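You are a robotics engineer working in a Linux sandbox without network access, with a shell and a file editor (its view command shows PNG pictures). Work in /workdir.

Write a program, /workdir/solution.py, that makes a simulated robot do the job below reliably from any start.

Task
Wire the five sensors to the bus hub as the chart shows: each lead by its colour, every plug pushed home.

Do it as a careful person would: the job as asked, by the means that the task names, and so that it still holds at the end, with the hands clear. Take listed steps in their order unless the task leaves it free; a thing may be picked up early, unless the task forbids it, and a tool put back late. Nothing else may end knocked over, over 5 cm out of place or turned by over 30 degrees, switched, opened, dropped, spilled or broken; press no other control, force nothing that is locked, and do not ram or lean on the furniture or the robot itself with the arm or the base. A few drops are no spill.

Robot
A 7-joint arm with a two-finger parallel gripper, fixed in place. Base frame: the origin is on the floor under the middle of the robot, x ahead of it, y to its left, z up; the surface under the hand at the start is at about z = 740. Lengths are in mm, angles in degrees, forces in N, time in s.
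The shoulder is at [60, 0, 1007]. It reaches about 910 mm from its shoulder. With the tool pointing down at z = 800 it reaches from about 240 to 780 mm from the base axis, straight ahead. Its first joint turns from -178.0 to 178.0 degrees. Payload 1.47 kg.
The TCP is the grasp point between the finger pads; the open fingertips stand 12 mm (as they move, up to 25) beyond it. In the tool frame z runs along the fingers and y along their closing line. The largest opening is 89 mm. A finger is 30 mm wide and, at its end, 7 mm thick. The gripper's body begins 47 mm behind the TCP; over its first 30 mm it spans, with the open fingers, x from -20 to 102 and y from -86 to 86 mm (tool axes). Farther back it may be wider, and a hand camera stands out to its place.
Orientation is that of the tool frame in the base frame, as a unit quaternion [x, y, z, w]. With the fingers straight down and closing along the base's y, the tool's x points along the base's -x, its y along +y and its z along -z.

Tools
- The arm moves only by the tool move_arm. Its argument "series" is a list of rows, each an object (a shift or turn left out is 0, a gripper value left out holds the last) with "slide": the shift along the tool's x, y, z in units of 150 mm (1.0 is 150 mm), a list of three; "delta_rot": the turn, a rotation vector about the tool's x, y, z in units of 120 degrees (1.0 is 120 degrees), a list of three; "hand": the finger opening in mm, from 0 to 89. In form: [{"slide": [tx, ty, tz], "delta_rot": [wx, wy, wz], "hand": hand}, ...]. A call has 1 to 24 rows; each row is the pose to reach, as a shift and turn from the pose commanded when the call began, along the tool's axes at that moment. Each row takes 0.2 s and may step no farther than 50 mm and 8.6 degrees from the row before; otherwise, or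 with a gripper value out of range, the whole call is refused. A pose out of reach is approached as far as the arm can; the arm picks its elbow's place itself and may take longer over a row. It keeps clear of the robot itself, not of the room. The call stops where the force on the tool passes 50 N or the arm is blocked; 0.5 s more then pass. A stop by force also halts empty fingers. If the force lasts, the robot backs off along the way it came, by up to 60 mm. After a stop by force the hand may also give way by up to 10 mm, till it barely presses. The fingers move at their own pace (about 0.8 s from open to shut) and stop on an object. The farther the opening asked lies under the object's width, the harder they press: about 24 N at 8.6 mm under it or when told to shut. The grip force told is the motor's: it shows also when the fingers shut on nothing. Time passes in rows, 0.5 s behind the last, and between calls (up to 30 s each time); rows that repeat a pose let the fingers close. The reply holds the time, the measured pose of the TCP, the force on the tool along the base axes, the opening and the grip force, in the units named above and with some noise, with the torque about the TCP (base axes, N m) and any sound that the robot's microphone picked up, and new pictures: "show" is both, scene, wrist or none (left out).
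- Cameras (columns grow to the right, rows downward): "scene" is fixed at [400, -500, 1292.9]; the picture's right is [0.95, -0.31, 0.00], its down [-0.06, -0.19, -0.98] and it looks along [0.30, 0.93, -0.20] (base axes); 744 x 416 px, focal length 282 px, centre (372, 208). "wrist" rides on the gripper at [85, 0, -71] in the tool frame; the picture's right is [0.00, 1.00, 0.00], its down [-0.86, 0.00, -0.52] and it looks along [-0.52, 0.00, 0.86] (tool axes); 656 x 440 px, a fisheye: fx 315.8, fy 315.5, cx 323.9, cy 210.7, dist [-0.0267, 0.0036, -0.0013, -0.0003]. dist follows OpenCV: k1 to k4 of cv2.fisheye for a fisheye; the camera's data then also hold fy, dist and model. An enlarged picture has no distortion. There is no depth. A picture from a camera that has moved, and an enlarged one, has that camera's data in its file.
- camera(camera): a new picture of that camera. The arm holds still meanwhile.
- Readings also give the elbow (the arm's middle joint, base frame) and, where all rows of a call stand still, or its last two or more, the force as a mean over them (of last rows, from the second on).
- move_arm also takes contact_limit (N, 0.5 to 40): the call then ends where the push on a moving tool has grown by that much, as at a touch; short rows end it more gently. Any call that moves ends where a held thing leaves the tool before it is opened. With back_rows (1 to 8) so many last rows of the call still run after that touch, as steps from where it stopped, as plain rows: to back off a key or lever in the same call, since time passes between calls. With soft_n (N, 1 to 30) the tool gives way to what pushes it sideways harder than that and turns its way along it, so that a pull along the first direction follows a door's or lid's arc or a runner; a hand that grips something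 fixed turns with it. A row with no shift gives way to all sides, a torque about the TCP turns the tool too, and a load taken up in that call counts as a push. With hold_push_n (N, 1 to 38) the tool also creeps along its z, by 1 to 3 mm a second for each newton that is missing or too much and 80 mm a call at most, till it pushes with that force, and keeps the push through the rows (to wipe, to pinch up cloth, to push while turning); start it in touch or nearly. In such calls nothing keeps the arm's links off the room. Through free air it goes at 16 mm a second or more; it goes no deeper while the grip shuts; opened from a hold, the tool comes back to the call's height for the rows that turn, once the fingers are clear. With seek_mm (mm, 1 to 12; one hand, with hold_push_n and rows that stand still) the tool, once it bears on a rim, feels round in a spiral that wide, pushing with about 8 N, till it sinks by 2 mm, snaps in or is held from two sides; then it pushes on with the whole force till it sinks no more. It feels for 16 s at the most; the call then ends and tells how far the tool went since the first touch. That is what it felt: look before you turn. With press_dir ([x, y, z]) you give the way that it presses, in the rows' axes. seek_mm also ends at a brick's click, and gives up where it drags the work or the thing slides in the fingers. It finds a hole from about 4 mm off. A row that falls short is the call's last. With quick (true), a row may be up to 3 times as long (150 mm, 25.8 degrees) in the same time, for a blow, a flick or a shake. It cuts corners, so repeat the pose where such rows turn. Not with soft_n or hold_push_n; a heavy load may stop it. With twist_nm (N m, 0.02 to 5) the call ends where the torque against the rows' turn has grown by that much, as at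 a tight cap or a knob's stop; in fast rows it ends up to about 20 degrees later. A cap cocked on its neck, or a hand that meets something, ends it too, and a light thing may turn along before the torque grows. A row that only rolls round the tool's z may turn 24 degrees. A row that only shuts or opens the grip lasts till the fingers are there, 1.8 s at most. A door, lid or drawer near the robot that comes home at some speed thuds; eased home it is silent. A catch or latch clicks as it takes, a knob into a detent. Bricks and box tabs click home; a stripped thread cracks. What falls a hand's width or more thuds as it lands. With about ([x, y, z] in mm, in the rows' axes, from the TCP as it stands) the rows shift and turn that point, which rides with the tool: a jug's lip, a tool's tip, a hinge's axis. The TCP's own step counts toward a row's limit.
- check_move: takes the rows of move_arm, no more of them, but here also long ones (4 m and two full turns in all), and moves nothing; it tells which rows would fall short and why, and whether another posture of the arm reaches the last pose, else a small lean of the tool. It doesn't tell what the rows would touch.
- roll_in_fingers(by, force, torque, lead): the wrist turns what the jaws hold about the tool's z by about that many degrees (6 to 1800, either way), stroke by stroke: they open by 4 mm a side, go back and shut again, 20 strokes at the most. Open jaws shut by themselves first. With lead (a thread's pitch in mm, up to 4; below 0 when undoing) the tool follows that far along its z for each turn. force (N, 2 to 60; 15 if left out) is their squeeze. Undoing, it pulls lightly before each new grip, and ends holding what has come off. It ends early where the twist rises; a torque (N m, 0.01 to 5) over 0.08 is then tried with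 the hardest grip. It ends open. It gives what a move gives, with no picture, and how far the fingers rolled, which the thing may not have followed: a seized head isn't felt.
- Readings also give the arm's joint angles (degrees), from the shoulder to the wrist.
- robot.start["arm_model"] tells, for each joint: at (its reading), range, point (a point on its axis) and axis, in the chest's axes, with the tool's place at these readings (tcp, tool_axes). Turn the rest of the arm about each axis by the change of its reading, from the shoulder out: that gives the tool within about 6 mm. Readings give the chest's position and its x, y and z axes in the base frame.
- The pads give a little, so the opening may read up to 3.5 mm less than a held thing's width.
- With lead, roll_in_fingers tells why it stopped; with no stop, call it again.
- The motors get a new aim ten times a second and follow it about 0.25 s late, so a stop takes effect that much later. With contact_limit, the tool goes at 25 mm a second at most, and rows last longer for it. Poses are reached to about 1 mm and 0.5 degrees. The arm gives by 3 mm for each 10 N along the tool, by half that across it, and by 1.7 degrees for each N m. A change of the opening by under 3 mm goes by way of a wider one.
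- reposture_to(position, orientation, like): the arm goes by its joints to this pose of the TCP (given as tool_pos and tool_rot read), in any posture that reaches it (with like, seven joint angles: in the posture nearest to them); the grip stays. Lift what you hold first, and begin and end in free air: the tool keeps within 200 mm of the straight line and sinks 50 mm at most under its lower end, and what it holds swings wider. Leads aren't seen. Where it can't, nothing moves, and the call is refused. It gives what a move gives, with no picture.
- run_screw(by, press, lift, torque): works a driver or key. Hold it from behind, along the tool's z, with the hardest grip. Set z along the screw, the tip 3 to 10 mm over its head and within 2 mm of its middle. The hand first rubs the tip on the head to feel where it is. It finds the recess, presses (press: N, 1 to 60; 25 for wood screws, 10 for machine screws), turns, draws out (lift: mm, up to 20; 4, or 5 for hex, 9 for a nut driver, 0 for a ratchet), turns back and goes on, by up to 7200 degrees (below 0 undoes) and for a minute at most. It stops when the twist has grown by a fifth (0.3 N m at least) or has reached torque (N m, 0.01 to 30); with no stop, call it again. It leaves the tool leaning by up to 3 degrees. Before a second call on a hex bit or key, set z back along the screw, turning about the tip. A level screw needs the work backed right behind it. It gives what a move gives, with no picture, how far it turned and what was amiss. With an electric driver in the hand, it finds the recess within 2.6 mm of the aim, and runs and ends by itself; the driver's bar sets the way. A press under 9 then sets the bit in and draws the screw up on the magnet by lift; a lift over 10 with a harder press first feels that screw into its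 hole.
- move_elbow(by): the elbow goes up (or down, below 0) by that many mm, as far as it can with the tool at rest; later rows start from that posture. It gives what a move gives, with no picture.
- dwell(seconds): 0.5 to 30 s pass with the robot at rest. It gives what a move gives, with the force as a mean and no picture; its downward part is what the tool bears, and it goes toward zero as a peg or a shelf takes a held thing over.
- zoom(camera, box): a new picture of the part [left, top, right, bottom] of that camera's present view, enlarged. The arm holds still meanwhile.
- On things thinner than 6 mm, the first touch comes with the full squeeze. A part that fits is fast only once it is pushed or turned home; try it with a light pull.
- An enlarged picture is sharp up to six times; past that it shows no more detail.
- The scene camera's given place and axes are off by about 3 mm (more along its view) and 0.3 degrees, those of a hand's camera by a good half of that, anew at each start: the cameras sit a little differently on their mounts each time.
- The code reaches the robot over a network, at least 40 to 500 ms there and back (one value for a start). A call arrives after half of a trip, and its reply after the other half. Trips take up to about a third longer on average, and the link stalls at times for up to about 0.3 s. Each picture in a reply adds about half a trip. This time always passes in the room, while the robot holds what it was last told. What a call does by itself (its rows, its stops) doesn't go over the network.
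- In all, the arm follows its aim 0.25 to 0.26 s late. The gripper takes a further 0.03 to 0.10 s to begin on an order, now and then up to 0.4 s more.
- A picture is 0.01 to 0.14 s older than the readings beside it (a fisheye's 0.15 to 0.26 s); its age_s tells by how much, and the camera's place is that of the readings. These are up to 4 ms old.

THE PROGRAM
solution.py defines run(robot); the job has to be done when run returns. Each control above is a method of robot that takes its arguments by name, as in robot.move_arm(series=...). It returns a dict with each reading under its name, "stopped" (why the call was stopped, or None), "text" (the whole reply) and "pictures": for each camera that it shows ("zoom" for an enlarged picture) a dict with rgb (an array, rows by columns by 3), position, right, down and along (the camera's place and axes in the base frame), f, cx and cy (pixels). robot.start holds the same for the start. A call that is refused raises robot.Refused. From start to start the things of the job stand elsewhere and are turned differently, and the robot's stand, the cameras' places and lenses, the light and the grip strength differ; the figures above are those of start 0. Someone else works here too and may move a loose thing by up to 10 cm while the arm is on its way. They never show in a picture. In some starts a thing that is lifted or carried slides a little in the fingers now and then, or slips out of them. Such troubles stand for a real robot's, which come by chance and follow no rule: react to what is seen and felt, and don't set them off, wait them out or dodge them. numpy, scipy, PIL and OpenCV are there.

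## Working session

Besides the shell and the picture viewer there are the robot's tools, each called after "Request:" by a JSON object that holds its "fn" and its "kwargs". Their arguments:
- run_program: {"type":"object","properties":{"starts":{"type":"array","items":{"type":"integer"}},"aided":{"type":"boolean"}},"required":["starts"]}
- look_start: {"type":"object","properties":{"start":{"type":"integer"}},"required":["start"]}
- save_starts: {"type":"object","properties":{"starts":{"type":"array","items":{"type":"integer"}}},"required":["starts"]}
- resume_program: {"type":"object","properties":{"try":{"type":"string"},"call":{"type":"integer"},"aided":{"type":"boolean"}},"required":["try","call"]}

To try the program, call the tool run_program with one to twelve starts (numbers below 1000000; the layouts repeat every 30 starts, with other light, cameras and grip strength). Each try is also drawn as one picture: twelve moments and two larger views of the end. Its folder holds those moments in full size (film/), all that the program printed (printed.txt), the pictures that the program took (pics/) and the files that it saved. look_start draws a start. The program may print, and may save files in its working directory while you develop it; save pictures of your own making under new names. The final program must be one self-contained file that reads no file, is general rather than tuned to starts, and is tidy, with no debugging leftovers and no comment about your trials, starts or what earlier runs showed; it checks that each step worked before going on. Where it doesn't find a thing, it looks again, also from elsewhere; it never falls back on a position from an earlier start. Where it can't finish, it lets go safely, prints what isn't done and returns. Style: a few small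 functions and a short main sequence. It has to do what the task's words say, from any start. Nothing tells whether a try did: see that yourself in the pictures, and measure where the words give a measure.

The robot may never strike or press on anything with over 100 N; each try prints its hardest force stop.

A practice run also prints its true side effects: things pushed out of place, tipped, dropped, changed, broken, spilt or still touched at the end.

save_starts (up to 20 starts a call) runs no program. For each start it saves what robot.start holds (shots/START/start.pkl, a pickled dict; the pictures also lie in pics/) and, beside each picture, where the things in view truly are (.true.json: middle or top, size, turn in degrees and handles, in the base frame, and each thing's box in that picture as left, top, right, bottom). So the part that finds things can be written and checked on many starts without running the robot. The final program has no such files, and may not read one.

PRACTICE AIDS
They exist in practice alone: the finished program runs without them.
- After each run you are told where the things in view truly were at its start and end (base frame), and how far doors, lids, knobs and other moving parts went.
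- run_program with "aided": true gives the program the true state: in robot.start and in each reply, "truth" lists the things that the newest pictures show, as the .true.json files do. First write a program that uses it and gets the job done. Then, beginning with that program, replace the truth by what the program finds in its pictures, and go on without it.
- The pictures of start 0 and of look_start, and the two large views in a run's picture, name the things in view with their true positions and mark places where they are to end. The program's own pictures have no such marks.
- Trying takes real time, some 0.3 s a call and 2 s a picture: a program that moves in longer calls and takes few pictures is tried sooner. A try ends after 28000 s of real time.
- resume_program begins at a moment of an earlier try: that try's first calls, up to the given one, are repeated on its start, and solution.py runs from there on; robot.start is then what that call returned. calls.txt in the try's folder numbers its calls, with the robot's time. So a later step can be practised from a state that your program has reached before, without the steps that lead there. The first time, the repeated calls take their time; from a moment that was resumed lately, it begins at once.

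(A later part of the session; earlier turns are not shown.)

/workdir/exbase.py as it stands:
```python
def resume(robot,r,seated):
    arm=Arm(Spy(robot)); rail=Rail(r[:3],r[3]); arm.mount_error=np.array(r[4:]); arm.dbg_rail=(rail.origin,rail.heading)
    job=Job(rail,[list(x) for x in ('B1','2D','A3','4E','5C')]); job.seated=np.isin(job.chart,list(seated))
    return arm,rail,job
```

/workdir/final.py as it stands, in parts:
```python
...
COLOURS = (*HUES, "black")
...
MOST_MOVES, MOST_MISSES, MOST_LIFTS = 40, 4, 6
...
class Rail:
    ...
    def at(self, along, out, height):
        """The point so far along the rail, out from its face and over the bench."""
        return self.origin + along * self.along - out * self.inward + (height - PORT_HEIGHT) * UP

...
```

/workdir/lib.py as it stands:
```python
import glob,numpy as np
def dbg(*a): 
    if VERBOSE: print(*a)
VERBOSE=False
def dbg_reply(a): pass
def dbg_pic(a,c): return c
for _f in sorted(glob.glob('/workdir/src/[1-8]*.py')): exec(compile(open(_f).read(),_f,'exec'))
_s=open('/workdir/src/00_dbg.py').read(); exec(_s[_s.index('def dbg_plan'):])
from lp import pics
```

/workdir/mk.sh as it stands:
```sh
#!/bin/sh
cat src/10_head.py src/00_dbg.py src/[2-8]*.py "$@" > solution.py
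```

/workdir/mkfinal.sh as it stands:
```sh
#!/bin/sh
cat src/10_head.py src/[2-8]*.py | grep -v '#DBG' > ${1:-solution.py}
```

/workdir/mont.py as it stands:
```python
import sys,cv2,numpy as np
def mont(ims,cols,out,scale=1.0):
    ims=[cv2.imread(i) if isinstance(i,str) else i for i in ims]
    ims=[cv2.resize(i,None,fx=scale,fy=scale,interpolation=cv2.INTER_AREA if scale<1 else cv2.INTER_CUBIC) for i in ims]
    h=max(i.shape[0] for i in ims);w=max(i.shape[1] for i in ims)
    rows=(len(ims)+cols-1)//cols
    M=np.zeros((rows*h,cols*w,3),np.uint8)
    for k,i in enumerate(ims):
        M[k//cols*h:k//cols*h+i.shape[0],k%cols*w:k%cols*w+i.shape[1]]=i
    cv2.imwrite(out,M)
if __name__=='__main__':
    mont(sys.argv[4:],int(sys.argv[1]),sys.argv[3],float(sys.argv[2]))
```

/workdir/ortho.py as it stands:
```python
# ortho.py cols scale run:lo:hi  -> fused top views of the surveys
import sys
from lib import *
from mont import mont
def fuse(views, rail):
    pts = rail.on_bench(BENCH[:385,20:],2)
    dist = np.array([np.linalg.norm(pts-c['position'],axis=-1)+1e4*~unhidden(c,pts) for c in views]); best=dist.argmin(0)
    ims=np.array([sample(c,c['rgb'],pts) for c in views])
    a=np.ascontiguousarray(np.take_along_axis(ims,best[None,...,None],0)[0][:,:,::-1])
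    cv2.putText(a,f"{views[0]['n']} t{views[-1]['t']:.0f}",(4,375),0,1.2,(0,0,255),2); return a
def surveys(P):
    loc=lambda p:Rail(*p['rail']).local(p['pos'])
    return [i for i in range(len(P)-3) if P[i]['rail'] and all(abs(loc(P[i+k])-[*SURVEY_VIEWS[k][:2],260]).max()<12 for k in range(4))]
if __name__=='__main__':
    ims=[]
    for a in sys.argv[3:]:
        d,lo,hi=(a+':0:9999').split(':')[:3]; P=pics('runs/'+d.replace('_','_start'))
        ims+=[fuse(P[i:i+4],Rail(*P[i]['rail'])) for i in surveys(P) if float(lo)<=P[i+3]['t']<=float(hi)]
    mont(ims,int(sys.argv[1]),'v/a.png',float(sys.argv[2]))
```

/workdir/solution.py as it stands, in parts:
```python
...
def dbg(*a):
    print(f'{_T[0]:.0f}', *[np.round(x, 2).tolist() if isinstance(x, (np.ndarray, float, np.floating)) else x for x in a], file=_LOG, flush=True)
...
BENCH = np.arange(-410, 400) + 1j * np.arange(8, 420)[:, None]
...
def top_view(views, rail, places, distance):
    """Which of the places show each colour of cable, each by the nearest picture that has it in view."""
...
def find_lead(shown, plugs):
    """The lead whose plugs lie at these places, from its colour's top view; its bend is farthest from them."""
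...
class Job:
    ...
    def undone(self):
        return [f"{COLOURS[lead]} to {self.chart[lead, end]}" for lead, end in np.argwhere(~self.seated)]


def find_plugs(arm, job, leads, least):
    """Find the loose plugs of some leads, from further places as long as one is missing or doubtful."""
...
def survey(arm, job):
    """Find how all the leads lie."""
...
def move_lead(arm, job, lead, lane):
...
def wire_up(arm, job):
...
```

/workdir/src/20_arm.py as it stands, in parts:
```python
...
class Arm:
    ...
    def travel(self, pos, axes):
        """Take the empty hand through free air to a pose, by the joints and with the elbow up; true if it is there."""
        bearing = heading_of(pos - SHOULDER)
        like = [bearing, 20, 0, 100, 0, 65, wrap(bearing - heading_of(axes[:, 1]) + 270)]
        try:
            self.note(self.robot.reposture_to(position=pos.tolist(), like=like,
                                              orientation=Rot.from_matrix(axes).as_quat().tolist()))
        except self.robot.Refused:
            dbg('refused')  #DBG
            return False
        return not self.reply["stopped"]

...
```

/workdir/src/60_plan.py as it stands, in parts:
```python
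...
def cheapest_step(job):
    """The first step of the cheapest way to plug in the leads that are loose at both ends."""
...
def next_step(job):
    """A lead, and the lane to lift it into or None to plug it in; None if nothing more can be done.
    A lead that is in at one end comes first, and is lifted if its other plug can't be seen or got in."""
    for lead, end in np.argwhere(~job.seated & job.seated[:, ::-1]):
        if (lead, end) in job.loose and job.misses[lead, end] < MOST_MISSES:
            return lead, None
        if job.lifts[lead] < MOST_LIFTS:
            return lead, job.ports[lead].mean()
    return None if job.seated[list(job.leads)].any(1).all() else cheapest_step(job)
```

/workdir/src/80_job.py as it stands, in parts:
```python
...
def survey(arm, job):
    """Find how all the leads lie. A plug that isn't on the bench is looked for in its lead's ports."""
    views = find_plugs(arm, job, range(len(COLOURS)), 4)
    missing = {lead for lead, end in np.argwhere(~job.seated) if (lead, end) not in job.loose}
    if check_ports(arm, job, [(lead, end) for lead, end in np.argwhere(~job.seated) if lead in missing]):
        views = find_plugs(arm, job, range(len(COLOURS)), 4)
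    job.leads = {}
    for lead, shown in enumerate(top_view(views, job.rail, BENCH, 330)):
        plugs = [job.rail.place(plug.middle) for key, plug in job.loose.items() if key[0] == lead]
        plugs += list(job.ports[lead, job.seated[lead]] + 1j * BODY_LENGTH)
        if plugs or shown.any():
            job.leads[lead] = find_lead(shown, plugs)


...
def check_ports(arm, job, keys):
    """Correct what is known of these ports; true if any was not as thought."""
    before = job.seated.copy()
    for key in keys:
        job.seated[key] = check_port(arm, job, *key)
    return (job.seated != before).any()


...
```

```bash
cd /workdir; python - <<'E'
p='src/60_plan.py'
s=open(p).read()
a=s.index('    for lead, end in np.argwhere(~job.seated & job.seated[:, ::-1]):')
s=s[:a]+'''    untouched = any(not job.seated[lead].any() for lead in job.leads)
    for lead, end in np.argwhere(~job.seated & job.seated[:, ::-1]):
        if (lead, end) in job.loose and job.misses[lead, end] < MOST_MISSES + job.failed_lifts[lead]:
            return lead, None
        if job.lifts[lead] < MOST_LIFTS or not untouched:
            return lead, job.ports[lead].mean()
    return cheapest_step(job) if untouched else None
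'''
open(p,'w').write(s)
p='src/20_arm.py'
s=open(p).read()
s=s.replace('''"""Take the empty hand through free air to a pose, by the joints and with the elbow up; true if it is there."""''','''"""Take the empty hand through free air to a pose, by the joints and with the elbow up; true if it does."""''')
open(p,'w').write(s)
E
cat > lint.py <<'E'
import ast,sys,builtins,collections
src=open(sys.argv[1]).read(); t=ast.parse(src)
loads=collections.Counter(n.id for n in ast.walk(t) if isinstance(n,ast.Name) and isinstance(n.ctx,ast.Load))
attrs=collections.Counter(n.attr for n in ast.walk(t) if isinstance(n,ast.Attribute) and isinstance(n.ctx,ast.Load))
top=set()
for n in t.body:
    if isinstance(n,(ast.FunctionDef,ast.ClassDef)): top.add(n.name)
    elif isinstance(n,ast.Assign): top|={m.id for x in n.targets for m in ast.walk(x) if isinstance(m,ast.Name)}
    elif isinstance(n,(ast.Import,ast.ImportFrom)): top|={a.asname or a.name for a in n.names}
print('unused top',[n for n in top if not loads[n]])
for c in t.body:
    if isinstance(c,ast.ClassDef):
        print(c.name,'unused',[m.name for m in c.body if isinstance(m,ast.FunctionDef) and not attrs[m.name] and m.name!='__init__'],{n.attr for n in ast.walk(c) if isinstance(n,ast.Attribute) and isinstance(n.ctx,ast.Store) and not attrs[n.attr]})
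fs=[f for n in t.body for f in ([n] if isinstance(n,ast.FunctionDef) else n.body if isinstance(n,ast.ClassDef) else []) if isinstance(f,ast.FunctionDef)]
for f in fs:
    st={n.id for n in ast.walk(f) if isinstance(n,ast.Name) and isinstance(n.ctx,ast.Store)}|{a.arg for n in ast.walk(f) if isinstance(n,ast.arguments) for a in n.args+([n.vararg] if n.vararg else [])+([n.kwarg] if n.kwarg else [])}|{n.name for n in ast.walk(f) if isinstance(n,ast.FunctionDef) and n is not f}
    ld={n.id for n in ast.walk(f) if isinstance(n,ast.Name) and isinstance(n.ctx,ast.Load)}
    if st-ld-{'_','self'}: print(f.name,'unused',st-ld-{'_','self'})
    if ld-st-top-set(dir(builtins)): print(f.name,'UNDEFINED',ld-st-top-set(dir(builtins)))
    if st&top: print(f.name,'shadows',st&top)
print(len(fs),'functions; longest',sorted([(f.end_lineno-f.lineno+1,f.name) for f in fs])[-6:])
E
./mkfinal.sh final.py; python lint.py final.py; cat exbase.py; cat ex9.py; grep -n "" runs/019_start162/calls.txt | sed -n '1,3p'; awk '$0 ~ /t=? ?(60[0-9]|61[0-3])\./' runs/019_start162/calls.txt | head
```

```text
unused top ['run']
Arm unused [] set()
Rail unused [] set()
Grip unused [] set()
Job unused [] set()
top_view unused {'layer'}
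95 functions; longest [(23, 'spot_rail'), (24, 'loose_plugs'), (25, 'find_plugs'), (25, 'step_costs'), (26, 'lift_into_lane'), (27, 'fit_rail')]

def resume(robot,r,seated):
    arm=Arm(Spy(robot)); rail=Rail(r[:3],r[3]); arm.mount_error=np.array(r[4:]); arm.dbg_rail=(rail.origin,rail.heading)
    job=Job(rail,[list(x) for x in ('B1','2D','A3','4E','5C')]); job.seated=np.isin(job.chart,list(seated))
    return arm,rail,job
def run(robot):
    robot = Spy(robot); arm = Arm(robot)
    rail = find_rail(arm); arm.dbg_rail = (rail.origin, rail.heading)
    arm.grip(AJAR)
    for along,out in ((-110,150),(180,150),(180,290),(-110,290)): view_from(arm, rail, along, out, 260, 180, -5)
1:1 1.1 s dwell
2:2 1.1 s camera
3:3 5.5 s reposture_to
```

```bash
cd /workdir; awk '$2>=606 && $2<=615' runs/019_start162/calls.txt; cat > ex10.py <<'E'
def run(robot):
    arm,rail,job=resume(robot,[407.17,561.81,772.87,45.02,-0.96,1.61,-1.66,0.31,-0.04,0.14],'B15CD')
    survey(arm,job)
    move_lead(arm,job,1,job.ports[1].mean())
    survey(arm,job)
    # as if the plug were not seen
    views=find_plugs(arm,job,range(5),4)
    job.leads[1]=find_lead(top_view(views,rail,BENCH,330)[1],[job.ports[1,1]+28j])
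    move_lead(arm,job,1,job.ports[1].mean())
    survey(arm,job)
    # as if no plug of blue were seen
    views=find_plugs(arm,job,range(5),4)
    job.leads[3]=find_lead(top_view(views,rail,BENCH,330)[3],[])
    dbg('blue',job.leads[3].plugs,job.leads[3].bend)
    move_lead(arm,job,3,310)
    wire_up(arm,job)
    print(job.undone())
E
./mk.sh exbase.py ex10.py; python -c "import ast;ast.parse(open('solution.py').read())"
```

```text
306 606.6 s move_arm
307 607.8 s move_arm
308 609.3 s move_arm
309 610.8 s reposture_to
310 611.9 s dwell
311 612.0 s camera
312 614.5 s reposture_to
```

Request:
{"fn": "resume_program", "kwargs": {"try": "019_start162", "call": 309}}

```text
start 162: the program ran to its end; ended at 1690 s after 630 calls; force stops 0; side effects: none; picture: runs/020_start162/film.png
truly, at the start (base frame, mm): red lead middle [240.0, 492.0, 742.0]; red plug middle [319.0, 595.0, 746.0], turned -48.0 degrees; red plug middle [351.0, 559.0, 746.0], turned -48.0 degrees; yellow lead middle [309.0, 221.0, 741.0]; yellow plug middle [420.0, 271.0, 746.0], turned -74.0 degrees; yellow plug middle [437.0, 256.0, 746.0], turned -71.0 degrees; green lead middle [333.0, 318.0, 742.0]; green plug middle [400.0, 425.0, 746.0], turned -52.0 degrees; green plug middle [440.0, 396.0, 746.0], turned -41.0 degrees; blue lead middle [115.0, 566.0, 742.0]; blue plug middle [229.0, 628.0, 746.0], turned -72.0 degrees; blue plug middle [244.0, 583.0, 746.0], turned -72.0 degrees; black lead middle [354.0, 396.0, 743.0]; black plug middle [441.0, 498.0, 746.0], turned -48.0 degrees; black plug middle [465.0, 455.0, 746.0], turned -46.0 degrees
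truly, at the end (base frame, mm): red lead middle [236.0, 545.0, 754.0]; red plug middle [296.0, 663.0, 772.0], turned -45.0 degrees; red plug middle [352.0, 607.0, 772.0], turned -45.0 degrees; yellow lead middle [432.0, 467.0, 759.0]; yellow plug middle [377.0, 582.0, 772.0], turned -45.0 degrees; yellow plug middle [556.0, 401.0, 772.0], turned -45.0 degrees; green lead middle [241.0, 555.0, 757.0]; green plug middle [246.0, 713.0, 772.0], turned -45.0 degrees; green plug middle [402.0, 557.0, 772.0], turned -45.0 degrees; blue lead middle [440.0, 365.0, 755.0]; blue plug middle [426.0, 532.0, 772.0], turned -45.0 degrees; blue plug middle [607.0, 352.0, 772.0], turned -45.0 degrees; black lead middle [388.0, 393.0, 756.0]; black plug middle [451.0, 508.0, 772.0], turned -45.0 degrees; black plug middle [508.0, 451.0, 772.0], turned -45.0 degrees; brown stock carton middle [856.0, 311.0, 760.0], turned -42.0 degrees
[]
```

```bash
cd /workdir; python lg.py -f 020_162 | cut -c1-260; python ortho.py 4 0.56 020_162:0:1100
```

```text
020_start162  #3
   SEEN 4 yel(-65,153,70|0.95) gre(-327,146,6|0.84) gre(-243,100,8|0.86) blu(260,122,-8|0.94) blu(353,121,7|0.92)
620 yelL>92,315 #4 0 [136,221] 12b(136+222j)^ dn2.8 pinch 3.1 4.13 #8
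   SEEN 4 yel(-66,92,87|0.96) gre(-326,146,5|0.85) gre(-244,100,9|0.87) blu(260,122,-7|0.94) blu(353,121,7|0.92) #12
   SEEN 4 yel(-65,92,87|0.96) gre(-327,146,7|0.84) gre(-244,100,9|0.87) blu(260,121,-7|0.94) blu(353,120,6|0.91)
698 yelL>92,315 #13 2 [-33,94] 174b(-34+94j) dn2.9^ pinch 2.3 3.83 #17
   SEEN 4 yel(90,246,152|0.95) gre(-326,146,5|0.85) gre(-244,100,9|0.86) blu(260,122,-8|0.93) blu(353,120,7|0.92) #21
   SEEN 4 yel(90,247,152|0.96) gre(-326,146,5|0.85) gre(-244,100,9|0.86) blu(260,122,-7|0.94) blu(353,121,7|0.92) blue [(346+99j)] (302.28+319.92j)
784 bluL>310,315 #22 2 [301,321] -12b(302+320j)^ dn3.0 pinch 2.8 2.83 #26
   SEEN 4 yel(90,248,152|0.95) gre(-326,146,5|0.84) gre(-243,100,8|0.87) blu(241,136,-2|0.94) blu(349,114,6|0.92)
858 yelL #27 @[90,246]152^ s1 12 seek NOSNAP7^ <SLIP> seek NOSNAP #31
   SEEN 4 yel(-50,24,11|0.88) gre(-326,146,5|0.84) gre(-244,100,9|0.86) blu(240,136,-2|0.95) blu(349,114,6|0.91)
942 yelL #32 not there #36
   SEEN 4 yel(-50,24,11|0.87) gre(-326,146,5|0.84) gre(-245,100,9|0.87) blu(240,136,-1|0.94) blu(348,114,7|0.92)
961 yelL #37 not there #41
   SEEN 4 yel(-50,24,11|0.87) gre(-327,146,6|0.85) gre(-244,100,9|0.87) blu(240,136,-1|0.94) blu(349,114,6|0.92)
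981 yelL #42 not there #46
   SEEN 4 yel(-50,24,11|0.88) gre(-326,146,5|0.84) gre(-245,99,9|0.86) blu(240,136,-2|0.94) blu(349,114,6|0.92)
1001 yelL>92,315 #47 72 [131,91] 2b(85+84j)^ dn3.1 pinch 1.8 4.13^ carried False #51
   SEEN 4 yel(-51,24,10|0.87) gre(-326,146,5|0.84) gre(-245,99,9|0.86) blu(240,136,-2|0.94) blu(349,114,6|0.91)
1044 yelL #52 not there #56
   SEEN 4 yel(-51,24,10|0.87) gre(-326,146,5|0.84) gre(-244,100,9|0.86) blu(241,136,-2|0.94) blu(349,114,6|0.92)
1064 yelL>92,315 #57 99 [91,55] 78b(85+81j)^ dn5.6 pinch 2.3 6.53^ carried False #61
   SEEN 4 yel(-52,24,12|0.85) gre(-326,146,5|0.85) gre(-245,100,9|0.86) blu(241,136,-2|0.95) blu(349,114,7|0.92)
1116 yelL #62 not there #66
   SEEN 4 yel(-52,24,12|0.86) gre(-326,147,5|0.85) gre(-244,100,9|0.86) blu(240,136,-2|0.95) blu(349,114,7|0.92)
1137 yelL>92,315 #67 106 [70,78] -2b(83+81j)^ dn6.1 pinch 2.7 7.03^ carried False #74
   SEEN 7 yel(-14,28,180|0.69) gre(-326,145,4|0.93) gre(-243,100,7|0.92) blu(241,136,-2|0.94) blu(349,114,6|0.92)
1203 yelL refused refused #75 @[-11,27]-10 sc0.63 shut 12.9^ snap #79
   SEEN 4 gre(-326,146,5|0.85) gre(-244,100,9|0.87) blu(241,136,-2|0.95) blu(348,113,7|0.92)
1260 plan 0.8 2 gre(0.8) blu(0.0)
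1260 greR #80 @[-243,99]7^ snap #82
   SEEN 2 gre(-282,142,73|0.87)
1311 greL #83 @[-281,140]70^ snap #87
   SEEN 4 blu(241,136,-2|0.95) blu(349,114,7|0.92)
1358 plan 0.0 1 blu(0.0)
1358 bluL #88 @[240,135]-1^ snap #89
   SEEN 1 blu(335,109,-64|0.93)
1400 bluR #90 @[335,109]-63^ snap #91 B:-0.5 #92 1:-0.0 #93 2:-1.0 #94 D:-2.0 #95 A:-1.5 #96 3:-1.5 #97 4:-1.0 #98 E:-0.5 #99 5:-3.0(sc0.37,-5.5) shut 0.1 #100 C:5.0(sc0.00,0.0) shut 0.0 #104
   SEEN 4 bla(62,27,-15|0.88) bla(119,41,-13|0.91)
1496 plan 10.0 2 bla>310(8.0) bla(2.0)
1496 blaL>310,315 #105 8 [41,238] -4b(37+238j)^ dn2.8 pinch 3.2 2.73 #109
   SEEN 4 bla(271,111,-4|0.92) bla(359,124,5|0.91)
1579 plan 3.7 1 bla(3.7)
1579 blaL #110 @[272,110]-5 T64/17/11^ snap #111
   SEEN 1 bla(350,115,-63|0.94)
1623 blaR #112 @[351,115]-63^ snap #113 B:-0.5 #114 1:-0.0 #115 2:-1.0 #116 D:-1.5 #117 A:-1.5 #118 3:-1.5 #119 4:-1.0 #120 E:-0.5 #121 5:-0.0(sc0.82,0.5) #122 C:1.0
```

View /workdir/v/a.png

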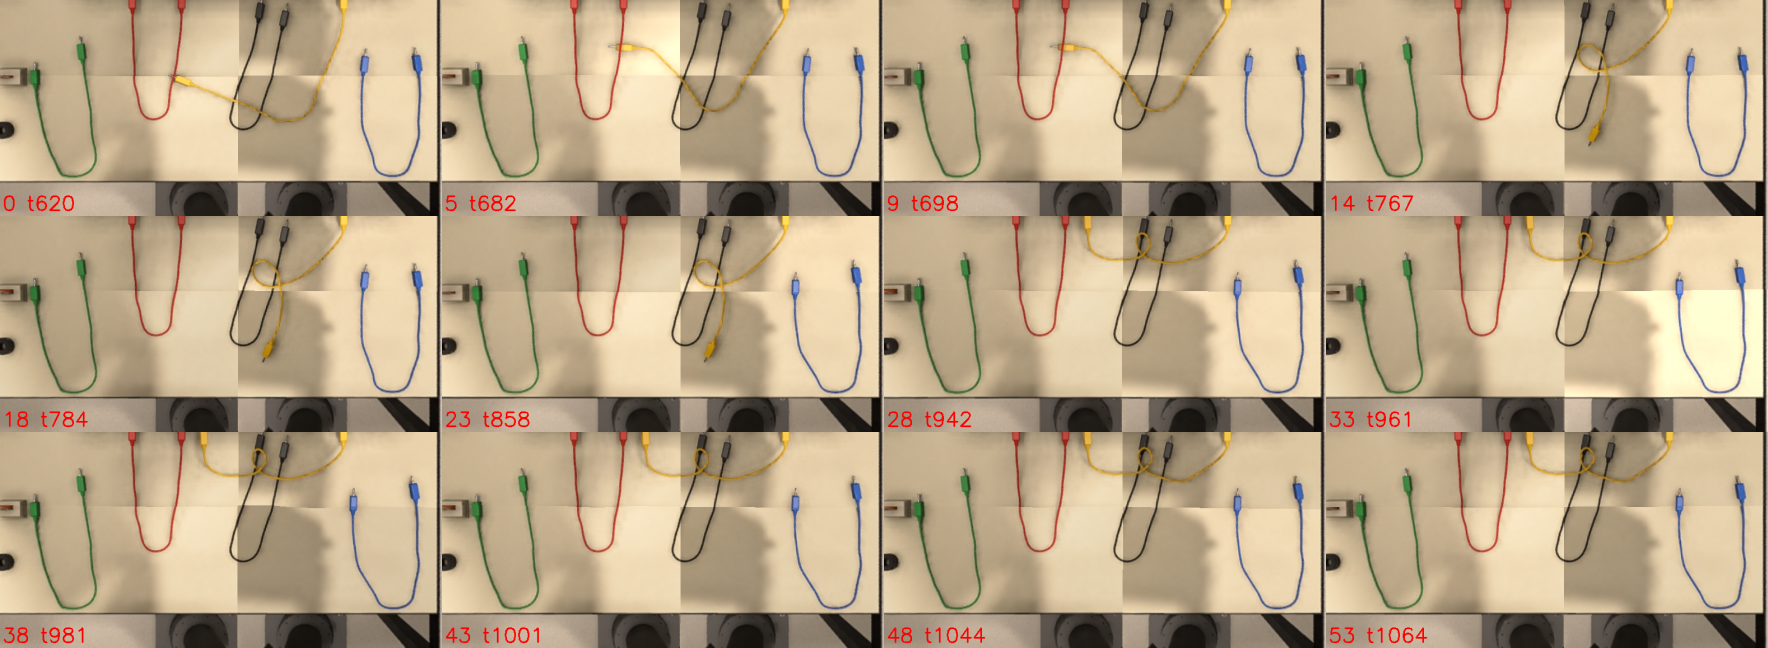

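```bash
cd /workdir; python - <<'E'
p='src/80_job.py'
s=open(p).read()
old=s[s.index('    """Find how all the leads lie. A plug'):s.index('    job.leads = {}\n    for lead, shown')]
new='''    """Find how all the leads lie. Where a plug isn't on the bench or didn't go in, the ports are looked at."""
    views = find_plugs(arm, job, range(len(COLOURS)), 4)
    open_ends = [(lead, end) for lead, end in np.argwhere(~job.seated)]
    doubtful = {key[0] for key in open_ends if key not in job.loose or job.misses[key]}
    if check_ports(arm, job, [key for key in open_ends if key[0] in doubtful]):
        views = find_plugs(arm, job, range(len(COLOURS)), 4)
'''
open(p,'w').write(s.replace(old,new))
E
./mk.sh; ./mkfinal.sh final.py; python lint.py final.py
```

```text
unused top ['run']
Arm unused [] set()
Rail unused [] set()
Grip unused [] set()
Job unused [] set()
top_view unused {'layer'}
95 functions; longest [(23, 'spot_rail'), (24, 'loose_plugs'), (25, 'find_plugs'), (25, 'step_costs'), (26, 'lift_into_lane'), (27, 'fit_rail')]
```

Request:
{"fn": "run_program", "kwargs": {"starts": [180,181,184,189,190,194,195,196,198,199,200,202]}}

```text
start 180: the program ran to its end; ended at 730 s after 385 calls; force stops 0; side effects: none; picture: runs/021_start180/film.png
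truly, at the start (base frame, mm): red lead middle [203.0, 510.0, 742.0]; red plug middle [234.0, 636.0, 746.0], turned -24.0 degrees; red plug middle [278.0, 617.0, 746.0], turned -24.0 degrees; yellow lead middle [436.0, 204.0, 742.0]; yellow plug middle [453.0, 333.0, 746.0], turned -18.0 degrees; yellow plug middle [499.0, 318.0, 746.0], turned -18.0 degrees; green lead middle [411.0, 351.0, 742.0]; green plug middle [494.0, 450.0, 746.0], turned -51.0 degrees; green plug middle [525.0, 413.0, 746.0], turned -51.0 degrees; blue lead middle [161.0, 605.0, 742.0]; blue plug middle [183.0, 733.0, 746.0], turned -20.0 degrees; blue plug middle [228.0, 716.0, 746.0], turned -20.0 degrees; black lead middle [344.0, 405.0, 742.0]; black plug middle [397.0, 524.0, 746.0], turned -35.0 degrees; black plug middle [437.0, 497.0, 746.0], turned -35.0 degrees
truly, at the end (base frame, mm): red lead middle [202.0, 579.0, 754.0]; red plug middle [260.0, 699.0, 772.0], turned -45.0 degrees; red plug middle [317.0, 642.0, 772.0], turned -45.0 degrees; yellow lead middle [355.0, 451.0, 756.0]; yellow plug middle [342.0, 617.0, 772.0], turned -45.0 degrees; yellow plug middle [522.0, 437.0, 772.0], turned -45.0 degrees; green lead middle [208.0, 588.0, 757.0]; green plug middle [210.0, 747.0, 772.0], turned -45.0 degrees; green plug middle [366.0, 593.0, 772.0], turned -45.0 degrees; blue lead middle [404.0, 401.0, 756.0]; blue plug middle [391.0, 568.0, 772.0], turned -45.0 degrees; blue plug middle [571.0, 387.0, 772.0], turned -45.0 degrees; black lead middle [356.0, 426.0, 752.0]; black plug middle [416.0, 543.0, 772.0], turned -45.0 degrees; black plug middle [472.0, 486.0, 772.0], turned -45.0 degrees
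All ten plugs are home.

start 181: the program ran to its end; ended at 813 s after 449 calls; force stops 0; side effects: none; picture: runs/021_start181/film.png
truly, at the start (base frame, mm): red lead middle [197.0, 545.0, 742.0]; red plug middle [296.0, 629.0, 746.0], turned -61.0 degrees; red plug middle [320.0, 587.0, 746.0], turned -61.0 degrees; yellow lead middle [432.0, 321.0, 742.0]; yellow plug middle [548.0, 380.0, 746.0], turned -74.0 degrees; yellow plug middle [561.0, 334.0, 746.0], turned -74.0 degrees; green lead middle [338.0, 356.0, 742.0]; green plug middle [431.0, 446.0, 746.0], turned -56.0 degrees; green plug middle [457.0, 406.0, 746.0], turned -56.0 degrees; blue lead middle [98.0, 613.0, 742.0]; blue plug middle [147.0, 734.0, 746.0], turned -33.0 degrees; blue plug middle [187.0, 708.0, 746.0], turned -33.0 degrees; black lead middle [249.0, 427.0, 742.0]; black plug middle [333.0, 526.0, 746.0], turned -51.0 degrees; black plug middle [363.0, 488.0, 746.0], turned -51.0 degrees
truly, at the end (base frame, mm): red lead middle [202.0, 580.0, 754.0]; red plug middle [260.0, 699.0, 772.0], turned -45.0 degrees; red plug middle [317.0, 642.0, 772.0], turned -45.0 degrees; yellow lead middle [355.0, 451.0, 756.0]; yellow plug middle [342.0, 617.0, 772.0], turned -45.0 degrees; yellow plug middle [522.0, 437.0, 772.0], turned -45.0 degrees; green lead middle [208.0, 588.0, 756.0]; green plug middle [211.0, 748.0, 772.0], turned -45.0 degrees; green plug middle [366.0, 592.0, 772.0], turned -45.0 degrees; blue lead middle [403.0, 401.0, 756.0]; blue plug middle [391.0, 568.0, 772.0], turned -45.0 degrees; blue plug middle [571.0, 387.0, 772.0], turned -45.0 degrees; black lead middle [355.0, 427.0, 753.0]; black plug middle [416.0, 543.0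, 772.0], turned -45.0 degrees; black plug middle [472.0, 486.0, 772.0], turned -45.0 degrees
All ten plugs are home.

start 184: the program ran to its end; ended at 1012 s after 468 calls; force stops 0; side effects: none; picture: runs/021_start184/film.png
truly, at the start (base frame, mm): red lead middle [267.0, 273.0, 742.0]; red plug middle [298.0, 399.0, 746.0], turned -25.0 degrees; red plug middle [342.0, 378.0, 746.0], turned -25.0 degrees; yellow lead middle [529.0, 132.0, 742.0]; yellow plug middle [604.0, 238.0, 746.0], turned -46.0 degrees; yellow plug middle [638.0, 204.0, 746.0], turned -46.0 degrees; green lead middle [420.0, 241.0, 742.0]; green plug middle [498.0, 345.0, 746.0], turned -47.0 degrees; green plug middle [530.0, 310.0, 746.0], turned -47.0 degrees; blue lead middle [156.0, 406.0, 742.0]; blue plug middle [211.0, 523.0, 746.0], turned -36.0 degrees; blue plug middle [250.0, 495.0, 746.0], turned -36.0 degrees; black lead middle [337.0, 342.0, 743.0]; black plug middle [419.0, 441.0, 746.0], turned -52.0 degrees; black plug middle [449.0, 403.0, 746.0], turned -52.0 degrees
truly, at the end (base frame, mm): red lead middle [273.0, 438.0, 754.0]; red plug middle [331.0, 557.0, 772.0], turned -45.0 degrees; red plug middle [387.0, 501.0, 772.0], turned -45.0 degrees; yellow lead middle [426.0, 309.0, 756.0]; yellow plug middle [412.0, 476.0, 772.0], turned -45.0 degrees; yellow plug middle [592.0, 296.0, 772.0], turned -45.0 degrees; green lead middle [279.0, 446.0, 758.0]; green plug middle [281.0, 606.0, 772.0], turned -45.0 degrees; green plug middle [437.0, 451.0, 772.0], turned -45.0 degrees; blue lead middle [474.0, 260.0, 756.0]; blue plug middle [462.0, 426.0, 772.0], turned -45.0 degrees; blue plug middle [642.0, 246.0, 772.0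], turned -45.0 degrees; black lead middle [429.0, 283.0, 753.0]; black plug middle [486.0, 402.0, 772.0], turned -45.0 degrees; black plug middle [543.0, 345.0, 772.0], turned -45.0 degrees
All ten plugs are home.

start 189: the program ran to its end; ended at 959 s after 508 calls; force stops 0; side effects: none; picture: runs/021_start189/film.png
truly, at the start (base frame, mm): red lead middle [279.0, 343.0, 742.0]; red plug middle [332.0, 464.0, 746.0], turned -32.0 degrees; red plug middle [366.0, 434.0, 746.0], turned -35.0 degrees; yellow lead middle [467.0, 204.0, 742.0]; yellow plug middle [566.0, 289.0, 746.0], turned -60.0 degrees; yellow plug middle [590.0, 247.0, 746.0], turned -60.0 degrees; green lead middle [320.0, 231.0, 742.0]; green plug middle [431.0, 298.0, 746.0], turned -69.0 degrees; green plug middle [448.0, 253.0, 746.0], turned -69.0 degrees; blue lead middle [144.0, 507.0, 742.0]; blue plug middle [226.0, 607.0, 746.0], turned -50.0 degrees; blue plug middle [257.0, 571.0, 746.0], turned -50.0 degrees; black lead middle [359.0, 311.0, 743.0]; black plug middle [460.0, 395.0, 746.0], turned -58.0 degrees; black plug middle [481.0, 352.0, 746.0], turned -66.0 degrees
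truly, at the end (base frame, mm): red lead middle [272.0, 439.0, 754.0]; red plug middle [331.0, 557.0, 772.0], turned -45.0 degrees; red plug middle [387.0, 501.0, 772.0], turned -45.0 degrees; yellow lead middle [426.0, 309.0, 757.0]; yellow plug middle [412.0, 476.0, 772.0], turned -45.0 degrees; yellow plug middle [592.0, 295.0, 772.0], turned -45.0 degrees; green lead middle [279.0, 446.0, 757.0]; green plug middle [281.0, 607.0, 772.0], turned -45.0 degrees; green plug middle [437.0, 451.0, 772.0], turned -45.0 degrees; blue lead middle [475.0, 260.0, 756.0]; blue plug middle [462.0, 426.0, 772.0], turned -45.0 degrees; blue plug middle [642.0, 246.0, 772.0], turned -45.0 degrees; black lead middle [425.0, 286.0, 753.0]; black plug middle [486.0, 402.0, 772.0], turned -45.0 degrees; black plug middle [543.0, 345.0, 772.0], turned -45.0 degrees
All ten plugs are home.

start 190: the program ran to its end; ended at 1007 s after 485 calls; force stops 0; side effects: none; picture: runs/021_start190/film.png
truly, at the start (base frame, mm): red lead middle [150.0, 541.0, 746.0]; red plug middle [253.0, 617.0, 746.0], turned -63.0 degrees; red plug middle [275.0, 575.0, 746.0], turned -63.0 degrees; yellow lead middle [414.0, 248.0, 742.0]; yellow plug middle [466.0, 367.0, 746.0], turned -34.0 degrees; yellow plug middle [506.0, 339.0, 746.0], turned -34.0 degrees; green lead middle [288.0, 391.0, 742.0]; green plug middle [385.0, 480.0, 746.0], turned -61.0 degrees; green plug middle [408.0, 438.0, 746.0], turned -61.0 degrees; blue lead middle [41.0, 498.0, 742.0]; blue plug middle [109.0, 608.0, 746.0], turned -42.0 degrees; blue plug middle [145.0, 576.0, 746.0], turned -42.0 degrees; black lead middle [160.0, 407.0, 742.0]; black plug middle [270.0, 476.0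, 746.0], turned -68.0 degrees; black plug middle [288.0, 432.0, 746.0], turned -68.0 degrees
truly, at the end (base frame, mm): red lead middle [162.0, 549.0, 757.0]; red plug middle [225.0, 663.0, 772.0], turned -45.0 degrees; red plug middle [281.0, 607.0, 772.0], turned -45.0 degrees; yellow lead middle [319.0, 415.0, 757.0]; yellow plug middle [306.0, 582.0, 772.0], turned -45.0 degrees; yellow plug middle [486.0, 402.0, 772.0], turned -45.0 degrees; green lead middle [175.0, 551.0, 754.0]; green plug middle [175.0, 713.0, 772.0], turned -45.0 degrees; green plug middle [331.0, 557.0, 772.0], turned -45.0 degrees; blue lead middle [368.0, 366.0, 756.0]; blue plug middle [356.0, 532.0, 772.0], turned -45.0 degrees; blue plug middle [536.0, 352.0, 772.0], turned -45.0 degrees; black lead middle [320.0, 390.0, 753.0]; black plug middle [380.0, 508.0, 772.0], turned -45.0 degrees; black plug middle [437.0, 451.0, 772.0], turned -45.0 degrees
All ten plugs are home.

start 194: the program ran to its end; ended at 1074 s after 487 calls; force stops 0; side effects: none; picture: runs/021_start194/film.png
truly, at the start (base frame, mm): red lead middle [84.0, 485.0, 742.0]; red plug middle [201.0, 540.0, 746.0], turned -75.0 degrees; red plug middle [214.0, 494.0, 746.0], turned -75.0 degrees; yellow lead middle [402.0, 250.0, 742.0]; yellow plug middle [501.0, 330.0, 746.0], turned -61.0 degrees; yellow plug middle [528.0, 289.0, 746.0], turned -64.0 degrees; green lead middle [295.0, 282.0, 742.0]; green plug middle [366.0, 394.0, 746.0], turned -34.0 degrees; green plug middle [392.0, 361.0, 746.0], turned -45.0 degrees; blue lead middle [197.0, 500.0, 742.0]; blue plug middle [192.0, 630.0, 746.0], turned -9.0 degrees; blue plug middle [240.0, 623.0, 746.0],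 turned -8.0 degrees; black lead middle [264.0, 397.0, 742.0]; black plug middle [327.0, 511.0, 746.0], turned -40.0 degrees; black plug middle [364.0, 480.0, 746.0], turned -40.0 degrees; orange brush block middle [-25.0, 718.0, 777.0], turned -45.0 degrees
truly, at the end (base frame, mm): red lead middle [167.0, 544.0, 753.0]; red plug middle [225.0, 663.0, 772.0], turned -45.0 degrees; red plug middle [281.0, 607.0, 772.0], turned -45.0 degrees; yellow lead middle [319.0, 415.0, 756.0]; yellow plug middle [306.0, 582.0, 772.0], turned -45.0 degrees; yellow plug middle [486.0, 402.0, 772.0], turned -45.0 degrees; green lead middle [173.0, 552.0, 757.0]; green plug middle [175.0, 713.0, 772.0], turned -45.0 degrees; green plug middle [331.0, 557.0, 772.0], turned -45.0 degrees; blue lead middle [368.0, 366.0, 757.0]; blue plug middle [356.0, 532.0, 772.0], turned -45.0 degrees; blue plug middle [536.0, 352.0, 772.0], turned -45.0 degrees; black lead middle [320.0, 391.0, 753.0]; black plug middle [380.0, 508.0, 772.0], turned -45.0 degrees; black plug middle [437.0, 451.0, 772.0], turned -45.0 degrees
All ten plugs are home.

start 195: the program ran to its end; ended at 1012 s after 490 calls; force stops 0; side effects: none; picture: runs/021_start195/film.png
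truly, at the start (base frame, mm): red lead middle [194.0, 476.0, 742.0]; red plug middle [224.0, 602.0, 746.0], turned -24.0 degrees; red plug middle [268.0, 583.0, 746.0], turned -24.0 degrees; yellow lead middle [305.0, 318.0, 743.0]; yellow plug middle [427.0, 368.0, 746.0], turned -76.0 degrees; yellow plug middle [432.0, 322.0, 746.0], turned -73.0 degrees; green lead middle [268.0, 351.0, 743.0]; green plug middle [346.0, 455.0, 746.0], turned -48.0 degrees; green plug middle [379.0, 419.0, 746.0], turned -49.0 degrees; blue lead middle [-3.0, 550.0, 742.0]; blue plug middle [89.0, 642.0, 746.0], turned -56.0 degrees; blue plug middle [116.0, 602.0, 746.0], turned -56.0 degrees; black lead middle [185.0, 397.0, 743.0]; black plug middle [256.0, 505.0, 746.0], turned -44.0 degrees; black plug middle [292.0, 472.0, 746.0], turned -44.0 degrees; knurled ring nut middle [-103.0, 661.0, 746.0], turned -45.0 degrees
truly, at the end (base frame, mm): red lead middle [164.0, 547.0, 754.0]; red plug middle [225.0, 663.0, 772.0], turned -45.0 degrees; red plug middle [281.0, 607.0, 772.0], turned -45.0 degrees; yellow lead middle [319.0, 417.0, 755.0]; yellow plug middle [306.0, 582.0, 772.0], turned -45.0 degrees; yellow plug middle [486.0, 402.0, 772.0], turned -45.0 degrees; green lead middle [174.0, 552.0, 757.0]; green plug middle [175.0, 713.0, 772.0], turned -45.0 degrees; green plug middle [331.0, 557.0, 772.0], turned -45.0 degrees; blue lead middle [368.0, 366.0, 757.0]; blue plug middle [356.0, 532.0, 772.0], turned -45.0 degrees; blue plug middle [536.0, 352.0, 772.0], turned -45.0 degrees; black lead middle [318.0, 393.0, 754.0]; black plug middle [380.0, 508.0, 772.0], turned -45.0 degrees; black plug middle [437.0, 451.0, 772.0], turned -45.0 degrees
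All ten plugs are home.

start 196: the program ran to its end; ended at 977 s after 466 calls; force stops 0; side effects: none; picture: runs/021_start196/film.png
truly, at the start (base frame, mm): red lead middle [258.0, 436.0, 744.0]; red plug middle [336.0, 539.0, 746.0], turned -47.0 degrees; red plug middle [369.0, 504.0, 746.0], turned -46.0 degrees; yellow lead middle [532.0, 151.0, 742.0]; yellow plug middle [568.0, 275.0, 746.0], turned -26.0 degrees; yellow plug middle [611.0, 254.0, 746.0], turned -26.0 degrees; green lead middle [400.0, 202.0, 742.0]; green plug middle [462.0, 316.0, 746.0], turned -39.0 degrees; green plug middle [500.0, 286.0, 746.0], turned -39.0 degrees; blue lead middle [201.0, 439.0, 742.0]; blue plug middle [241.0, 566.0, 746.0], turned -27.0 degrees; blue plug middle [275.0, 540.0, 746.0], turned -29.0 degrees; black lead middle [341.0, 286.0, 742.0]; black plug middle [409.0, 396.0, 746.0], turned -42.0 degrees; black plug middle [445.0, 364.0, 746.0], turned -42.0 degrees
truly, at the end (base frame, mm): red lead middle [304.0, 477.0, 754.0]; red plug middle [366.0, 592.0, 772.0], turned -45.0 degrees; red plug middle [423.0, 536.0, 772.0], turned -45.0 degrees; yellow lead middle [463.0, 343.0, 780.0]; yellow plug middle [448.0, 511.0, 772.0], turned -45.0 degrees; yellow plug middle [628.0, 331.0, 772.0], turned -45.0 degrees; green lead middle [312.0, 483.0, 759.0]; green plug middle [317.0, 642.0, 772.0], turned -45.0 degrees; green plug middle [472.0, 486.0, 772.0], turned -45.0 degrees; blue lead middle [510.0, 296.0, 780.0]; blue plug middle [497.0, 462.0, 772.0], turned -45.0 degrees; blue plug middle [677.0, 281.0, 772.0], turned -45.0 degrees; black lead middle [465.0, 330.0, 762.0]; black plug middle [522.0, 437.0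, 772.0], turned -45.0 degrees; black plug middle [578.0, 380.0, 772.0], turned -45.0 degrees
All ten plugs are home.

start 198: the program ran to its end; ended at 944 s after 509 calls; force stops 0; side effects: none; picture: runs/021_start198/film.png
truly, at the start (base frame, mm): red lead middle [155.0, 404.0, 742.0]; red plug middle [261.0, 479.0, 746.0], turned -65.0 degrees; red plug middle [281.0, 436.0, 746.0], turned -65.0 degrees; yellow lead middle [525.0, 119.0, 742.0]; yellow plug middle [550.0, 247.0, 746.0], turned -22.0 degrees; yellow plug middle [595.0, 229.0, 746.0], turned -22.0 degrees; green lead middle [225.0, 276.0, 742.0]; green plug middle [322.0, 362.0, 746.0], turned -59.0 degrees; green plug middle [347.0, 320.0, 746.0], turned -59.0 degrees; blue lead middle [79.0, 559.0, 742.0]; blue plug middle [189.0, 628.0, 746.0], turned -68.0 degrees; blue plug middle [206.0, 584.0, 746.0], turned -68.0 degrees; black lead middle [342.0, 346.0, 743.0]; black plug middle [436.0, 416.0, 746.0], turned -46.0 degrees; black plug middle [470.0, 382.0, 746.0], turned -46.0 degrees
truly, at the end (base frame, mm): red lead middle [237.0, 473.0, 754.0]; red plug middle [296.0, 593.0, 772.0], turned -45.0 degrees; red plug middle [352.0, 536.0, 772.0], turned -45.0 degrees; yellow lead middle [390.0, 345.0, 755.0]; yellow plug middle [377.0, 511.0, 772.0], turned -45.0 degrees; yellow plug middle [557.0, 331.0, 772.0], turned -45.0 degrees; green lead middle [242.0, 483.0, 758.0]; green plug middle [246.0, 642.0, 772.0], turned -45.0 degrees; green plug middle [401.0, 486.0, 772.0], turned -45.0 degrees; blue lead middle [439.0, 295.0, 756.0]; blue plug middle [426.0, 461.0, 772.0], turned -45.0 degrees; blue plug middle [607.0, 281.0, 772.0],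 turned -45.0 degrees; black lead middle [374.0, 350.0, 753.0]; black plug middle [451.0, 437.0, 772.0], turned -45.0 degrees; black plug middle [507.0, 380.0, 772.0], turned -45.0 degrees
All ten plugs are home.

start 199: the program ran to its end; ended at 941 s after 452 calls; force stops 0; side effects: none; picture: runs/021_start199/film.png
truly, at the start (base frame, mm): red lead middle [182.0, 475.0, 742.0]; red plug middle [271.0, 569.0, 746.0], turned -54.0 degrees; red plug middle [299.0, 530.0, 746.0], turned -54.0 degrees; yellow lead middle [503.0, 176.0, 742.0]; yellow plug middle [550.0, 297.0, 746.0], turned -32.0 degrees; yellow plug middle [591.0, 272.0, 746.0], turned -32.0 degrees; green lead middle [361.0, 209.0, 742.0]; green plug middle [371.0, 338.0, 746.0], turned -15.0 degrees; green plug middle [418.0, 326.0, 746.0], turned -15.0 degrees; blue lead middle [112.0, 559.0, 742.0]; blue plug middle [169.0, 676.0, 746.0], turned -37.0 degrees; blue plug middle [208.0, 647.0, 746.0], turned -37.0 degrees; black lead middle [268.0, 413.0, 742.0]; black plug middle [370.0, 494.0, 746.0], turned -62.0 degrees; black plug middle [392.0, 452.0, 746.0], turned -62.0 degrees
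truly, at the end (base frame, mm): red lead middle [202.0, 509.0, 754.0]; red plug middle [260.0, 628.0, 772.0], turned -45.0 degrees; red plug middle [317.0, 571.0, 772.0], turned -45.0 degrees; yellow lead middle [355.0, 380.0, 756.0]; yellow plug middle [342.0, 547.0, 772.0], turned -45.0 degrees; yellow plug middle [522.0, 366.0, 772.0], turned -45.0 degrees; green lead middle [208.0, 517.0, 757.0]; green plug middle [211.0, 677.0, 772.0], turned -45.0 degrees; green plug middle [366.0, 522.0, 772.0], turned -45.0 degrees; blue lead middle [403.0, 331.0, 757.0]; blue plug middle [391.0, 497.0, 772.0], turned -45.0 degrees; blue plug middle [571.0, 317.0, 772.0], turned -45.0 degrees; black lead middle [355.0, 356.0, 753.0]; black plug middle [416.0, 472.0, 772.0], turned -45.0 degrees; black plug middle [472.0, 416.0, 772.0], turned -45.0 degrees
All ten plugs are home.

start 200: the program ran to its end; ended at 1418 s after 699 calls; force stops 0; side effects: none; picture: runs/021_start200/film.png
truly, at the start (base frame, mm): red lead middle [436.0, 249.0, 746.0]; red plug middle [565.0, 244.0, 746.0], turned -105.0 degrees; red plug middle [553.0, 197.0, 746.0], turned -105.0 degrees; yellow lead middle [412.0, -67.0, 743.0]; yellow plug middle [542.0, -85.0, 746.0], turned -107.0 degrees; yellow plug middle [525.0, -130.0, 746.0], turned -109.0 degrees; green lead middle [428.0, -24.0, 743.0]; green plug middle [549.0, 26.0, 746.0], turned -74.0 degrees; green plug middle [553.0, -8.0, 746.0], turned -74.0 degrees; blue lead middle [346.0, 293.0, 742.0]; blue plug middle [471.0, 330.0, 746.0], turned -84.0 degrees; blue plug middle [476.0, 282.0, 746.0], turned -84.0 degrees; black lead middle [399.0, 154.0, 742.0]; black plug middle [529.0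, 156.0, 746.0], turned -100.0 degrees; black plug middle [521.0, 109.0, 746.0], turned -100.0 degrees
truly, at the end (base frame, mm): red lead middle [453.0, 267.0, 755.0]; red plug middle [578.0, 310.0, 772.0], turned -90.0 degrees; red plug middle [578.0, 230.0, 772.0], turned -90.0 degrees; yellow lead middle [469.0, 68.0, 758.0]; yellow plug middle [578.0, 195.0, 772.0], turned -90.0 degrees; yellow plug middle [578.0, -60.0, 772.0], turned -90.0 degrees; green lead middle [464.0, 268.0, 758.0]; green plug middle [578.0, 380.0, 772.0], turned -90.0 degrees; green plug middle [578.0, 160.0, 772.0], turned -90.0 degrees; blue lead middle [469.0, 0.0, 756.0]; blue plug middle [578.0, 125.0, 772.0], turned -90.0 degrees; blue plug middle [578.0, -130.0, 772.0], turned -90.0 degrees; black lead middle [453.0, 52.0, 753.0]; black plug middle [578.0, 90.0, 772.0], turned -90.0 degrees; black plug middle [578.0, 10.0, 772.0], turned -91.0 degrees
All ten plugs are home.

start 202: the program ran to its end; ended at 1637 s after 748 calls; force stops 0; side effects: none; picture: runs/021_start202/film.png
truly, at the start (base frame, mm): red lead middle [213.0, 419.0, 744.0]; red plug middle [328.0, 476.0, 746.0], turned -69.0 degrees; red plug middle [342.0, 430.0, 746.0], turned -76.0 degrees; yellow lead middle [482.0, 141.0, 743.0]; yellow plug middle [573.0, 229.0, 746.0], turned -60.0 degrees; yellow plug middle [604.0, 192.0, 746.0], turned -58.0 degrees; green lead middle [457.0, 220.0, 744.0]; green plug middle [503.0, 344.0, 746.0], turned -30.0 degrees; green plug middle [541.0, 315.0, 746.0], turned -31.0 degrees; blue lead middle [184.0, 495.0, 744.0]; blue plug middle [256.0, 605.0, 746.0], turned -44.0 degrees; blue plug middle [289.0, 570.0, 746.0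], turned -45.0 degrees; black lead middle [301.0, 373.0, 742.0]; black plug middle [407.0, 450.0, 746.0], turned -69.0 degrees; black plug middle [424.0, 405.0, 746.0], turned -69.0 degrees
truly, at the end (base frame, mm): red lead middle [267.0, 445.0, 753.0]; red plug middle [331.0, 557.0, 772.0], turned -45.0 degrees; red plug middle [387.0, 501.0, 772.0], turned -45.0 degrees; yellow lead middle [426.0, 308.0, 756.0]; yellow plug middle [412.0, 476.0, 772.0], turned -45.0 degrees; yellow plug middle [592.0, 296.0, 772.0], turned -45.0 degrees; green lead middle [277.0, 449.0, 757.0]; green plug middle [281.0, 607.0, 772.0], turned -45.0 degrees; green plug middle [437.0, 451.0, 772.0], turned -45.0 degrees; blue lead middle [476.0, 257.0, 760.0]; blue plug middle [642.0, 246.0, 772.0], turned 135.0 degrees; blue plug middle [462.0, 426.0, 772.0], turned 135.0 degrees; black lead middle [434.0, 278.0, 753.0]; black plug middle [486.0, 402.0, 772.0], turned -45.0 degrees; black plug middle [543.0, 345.0, 772.0], turned -45.0 degrees
All ten plugs are home.
```

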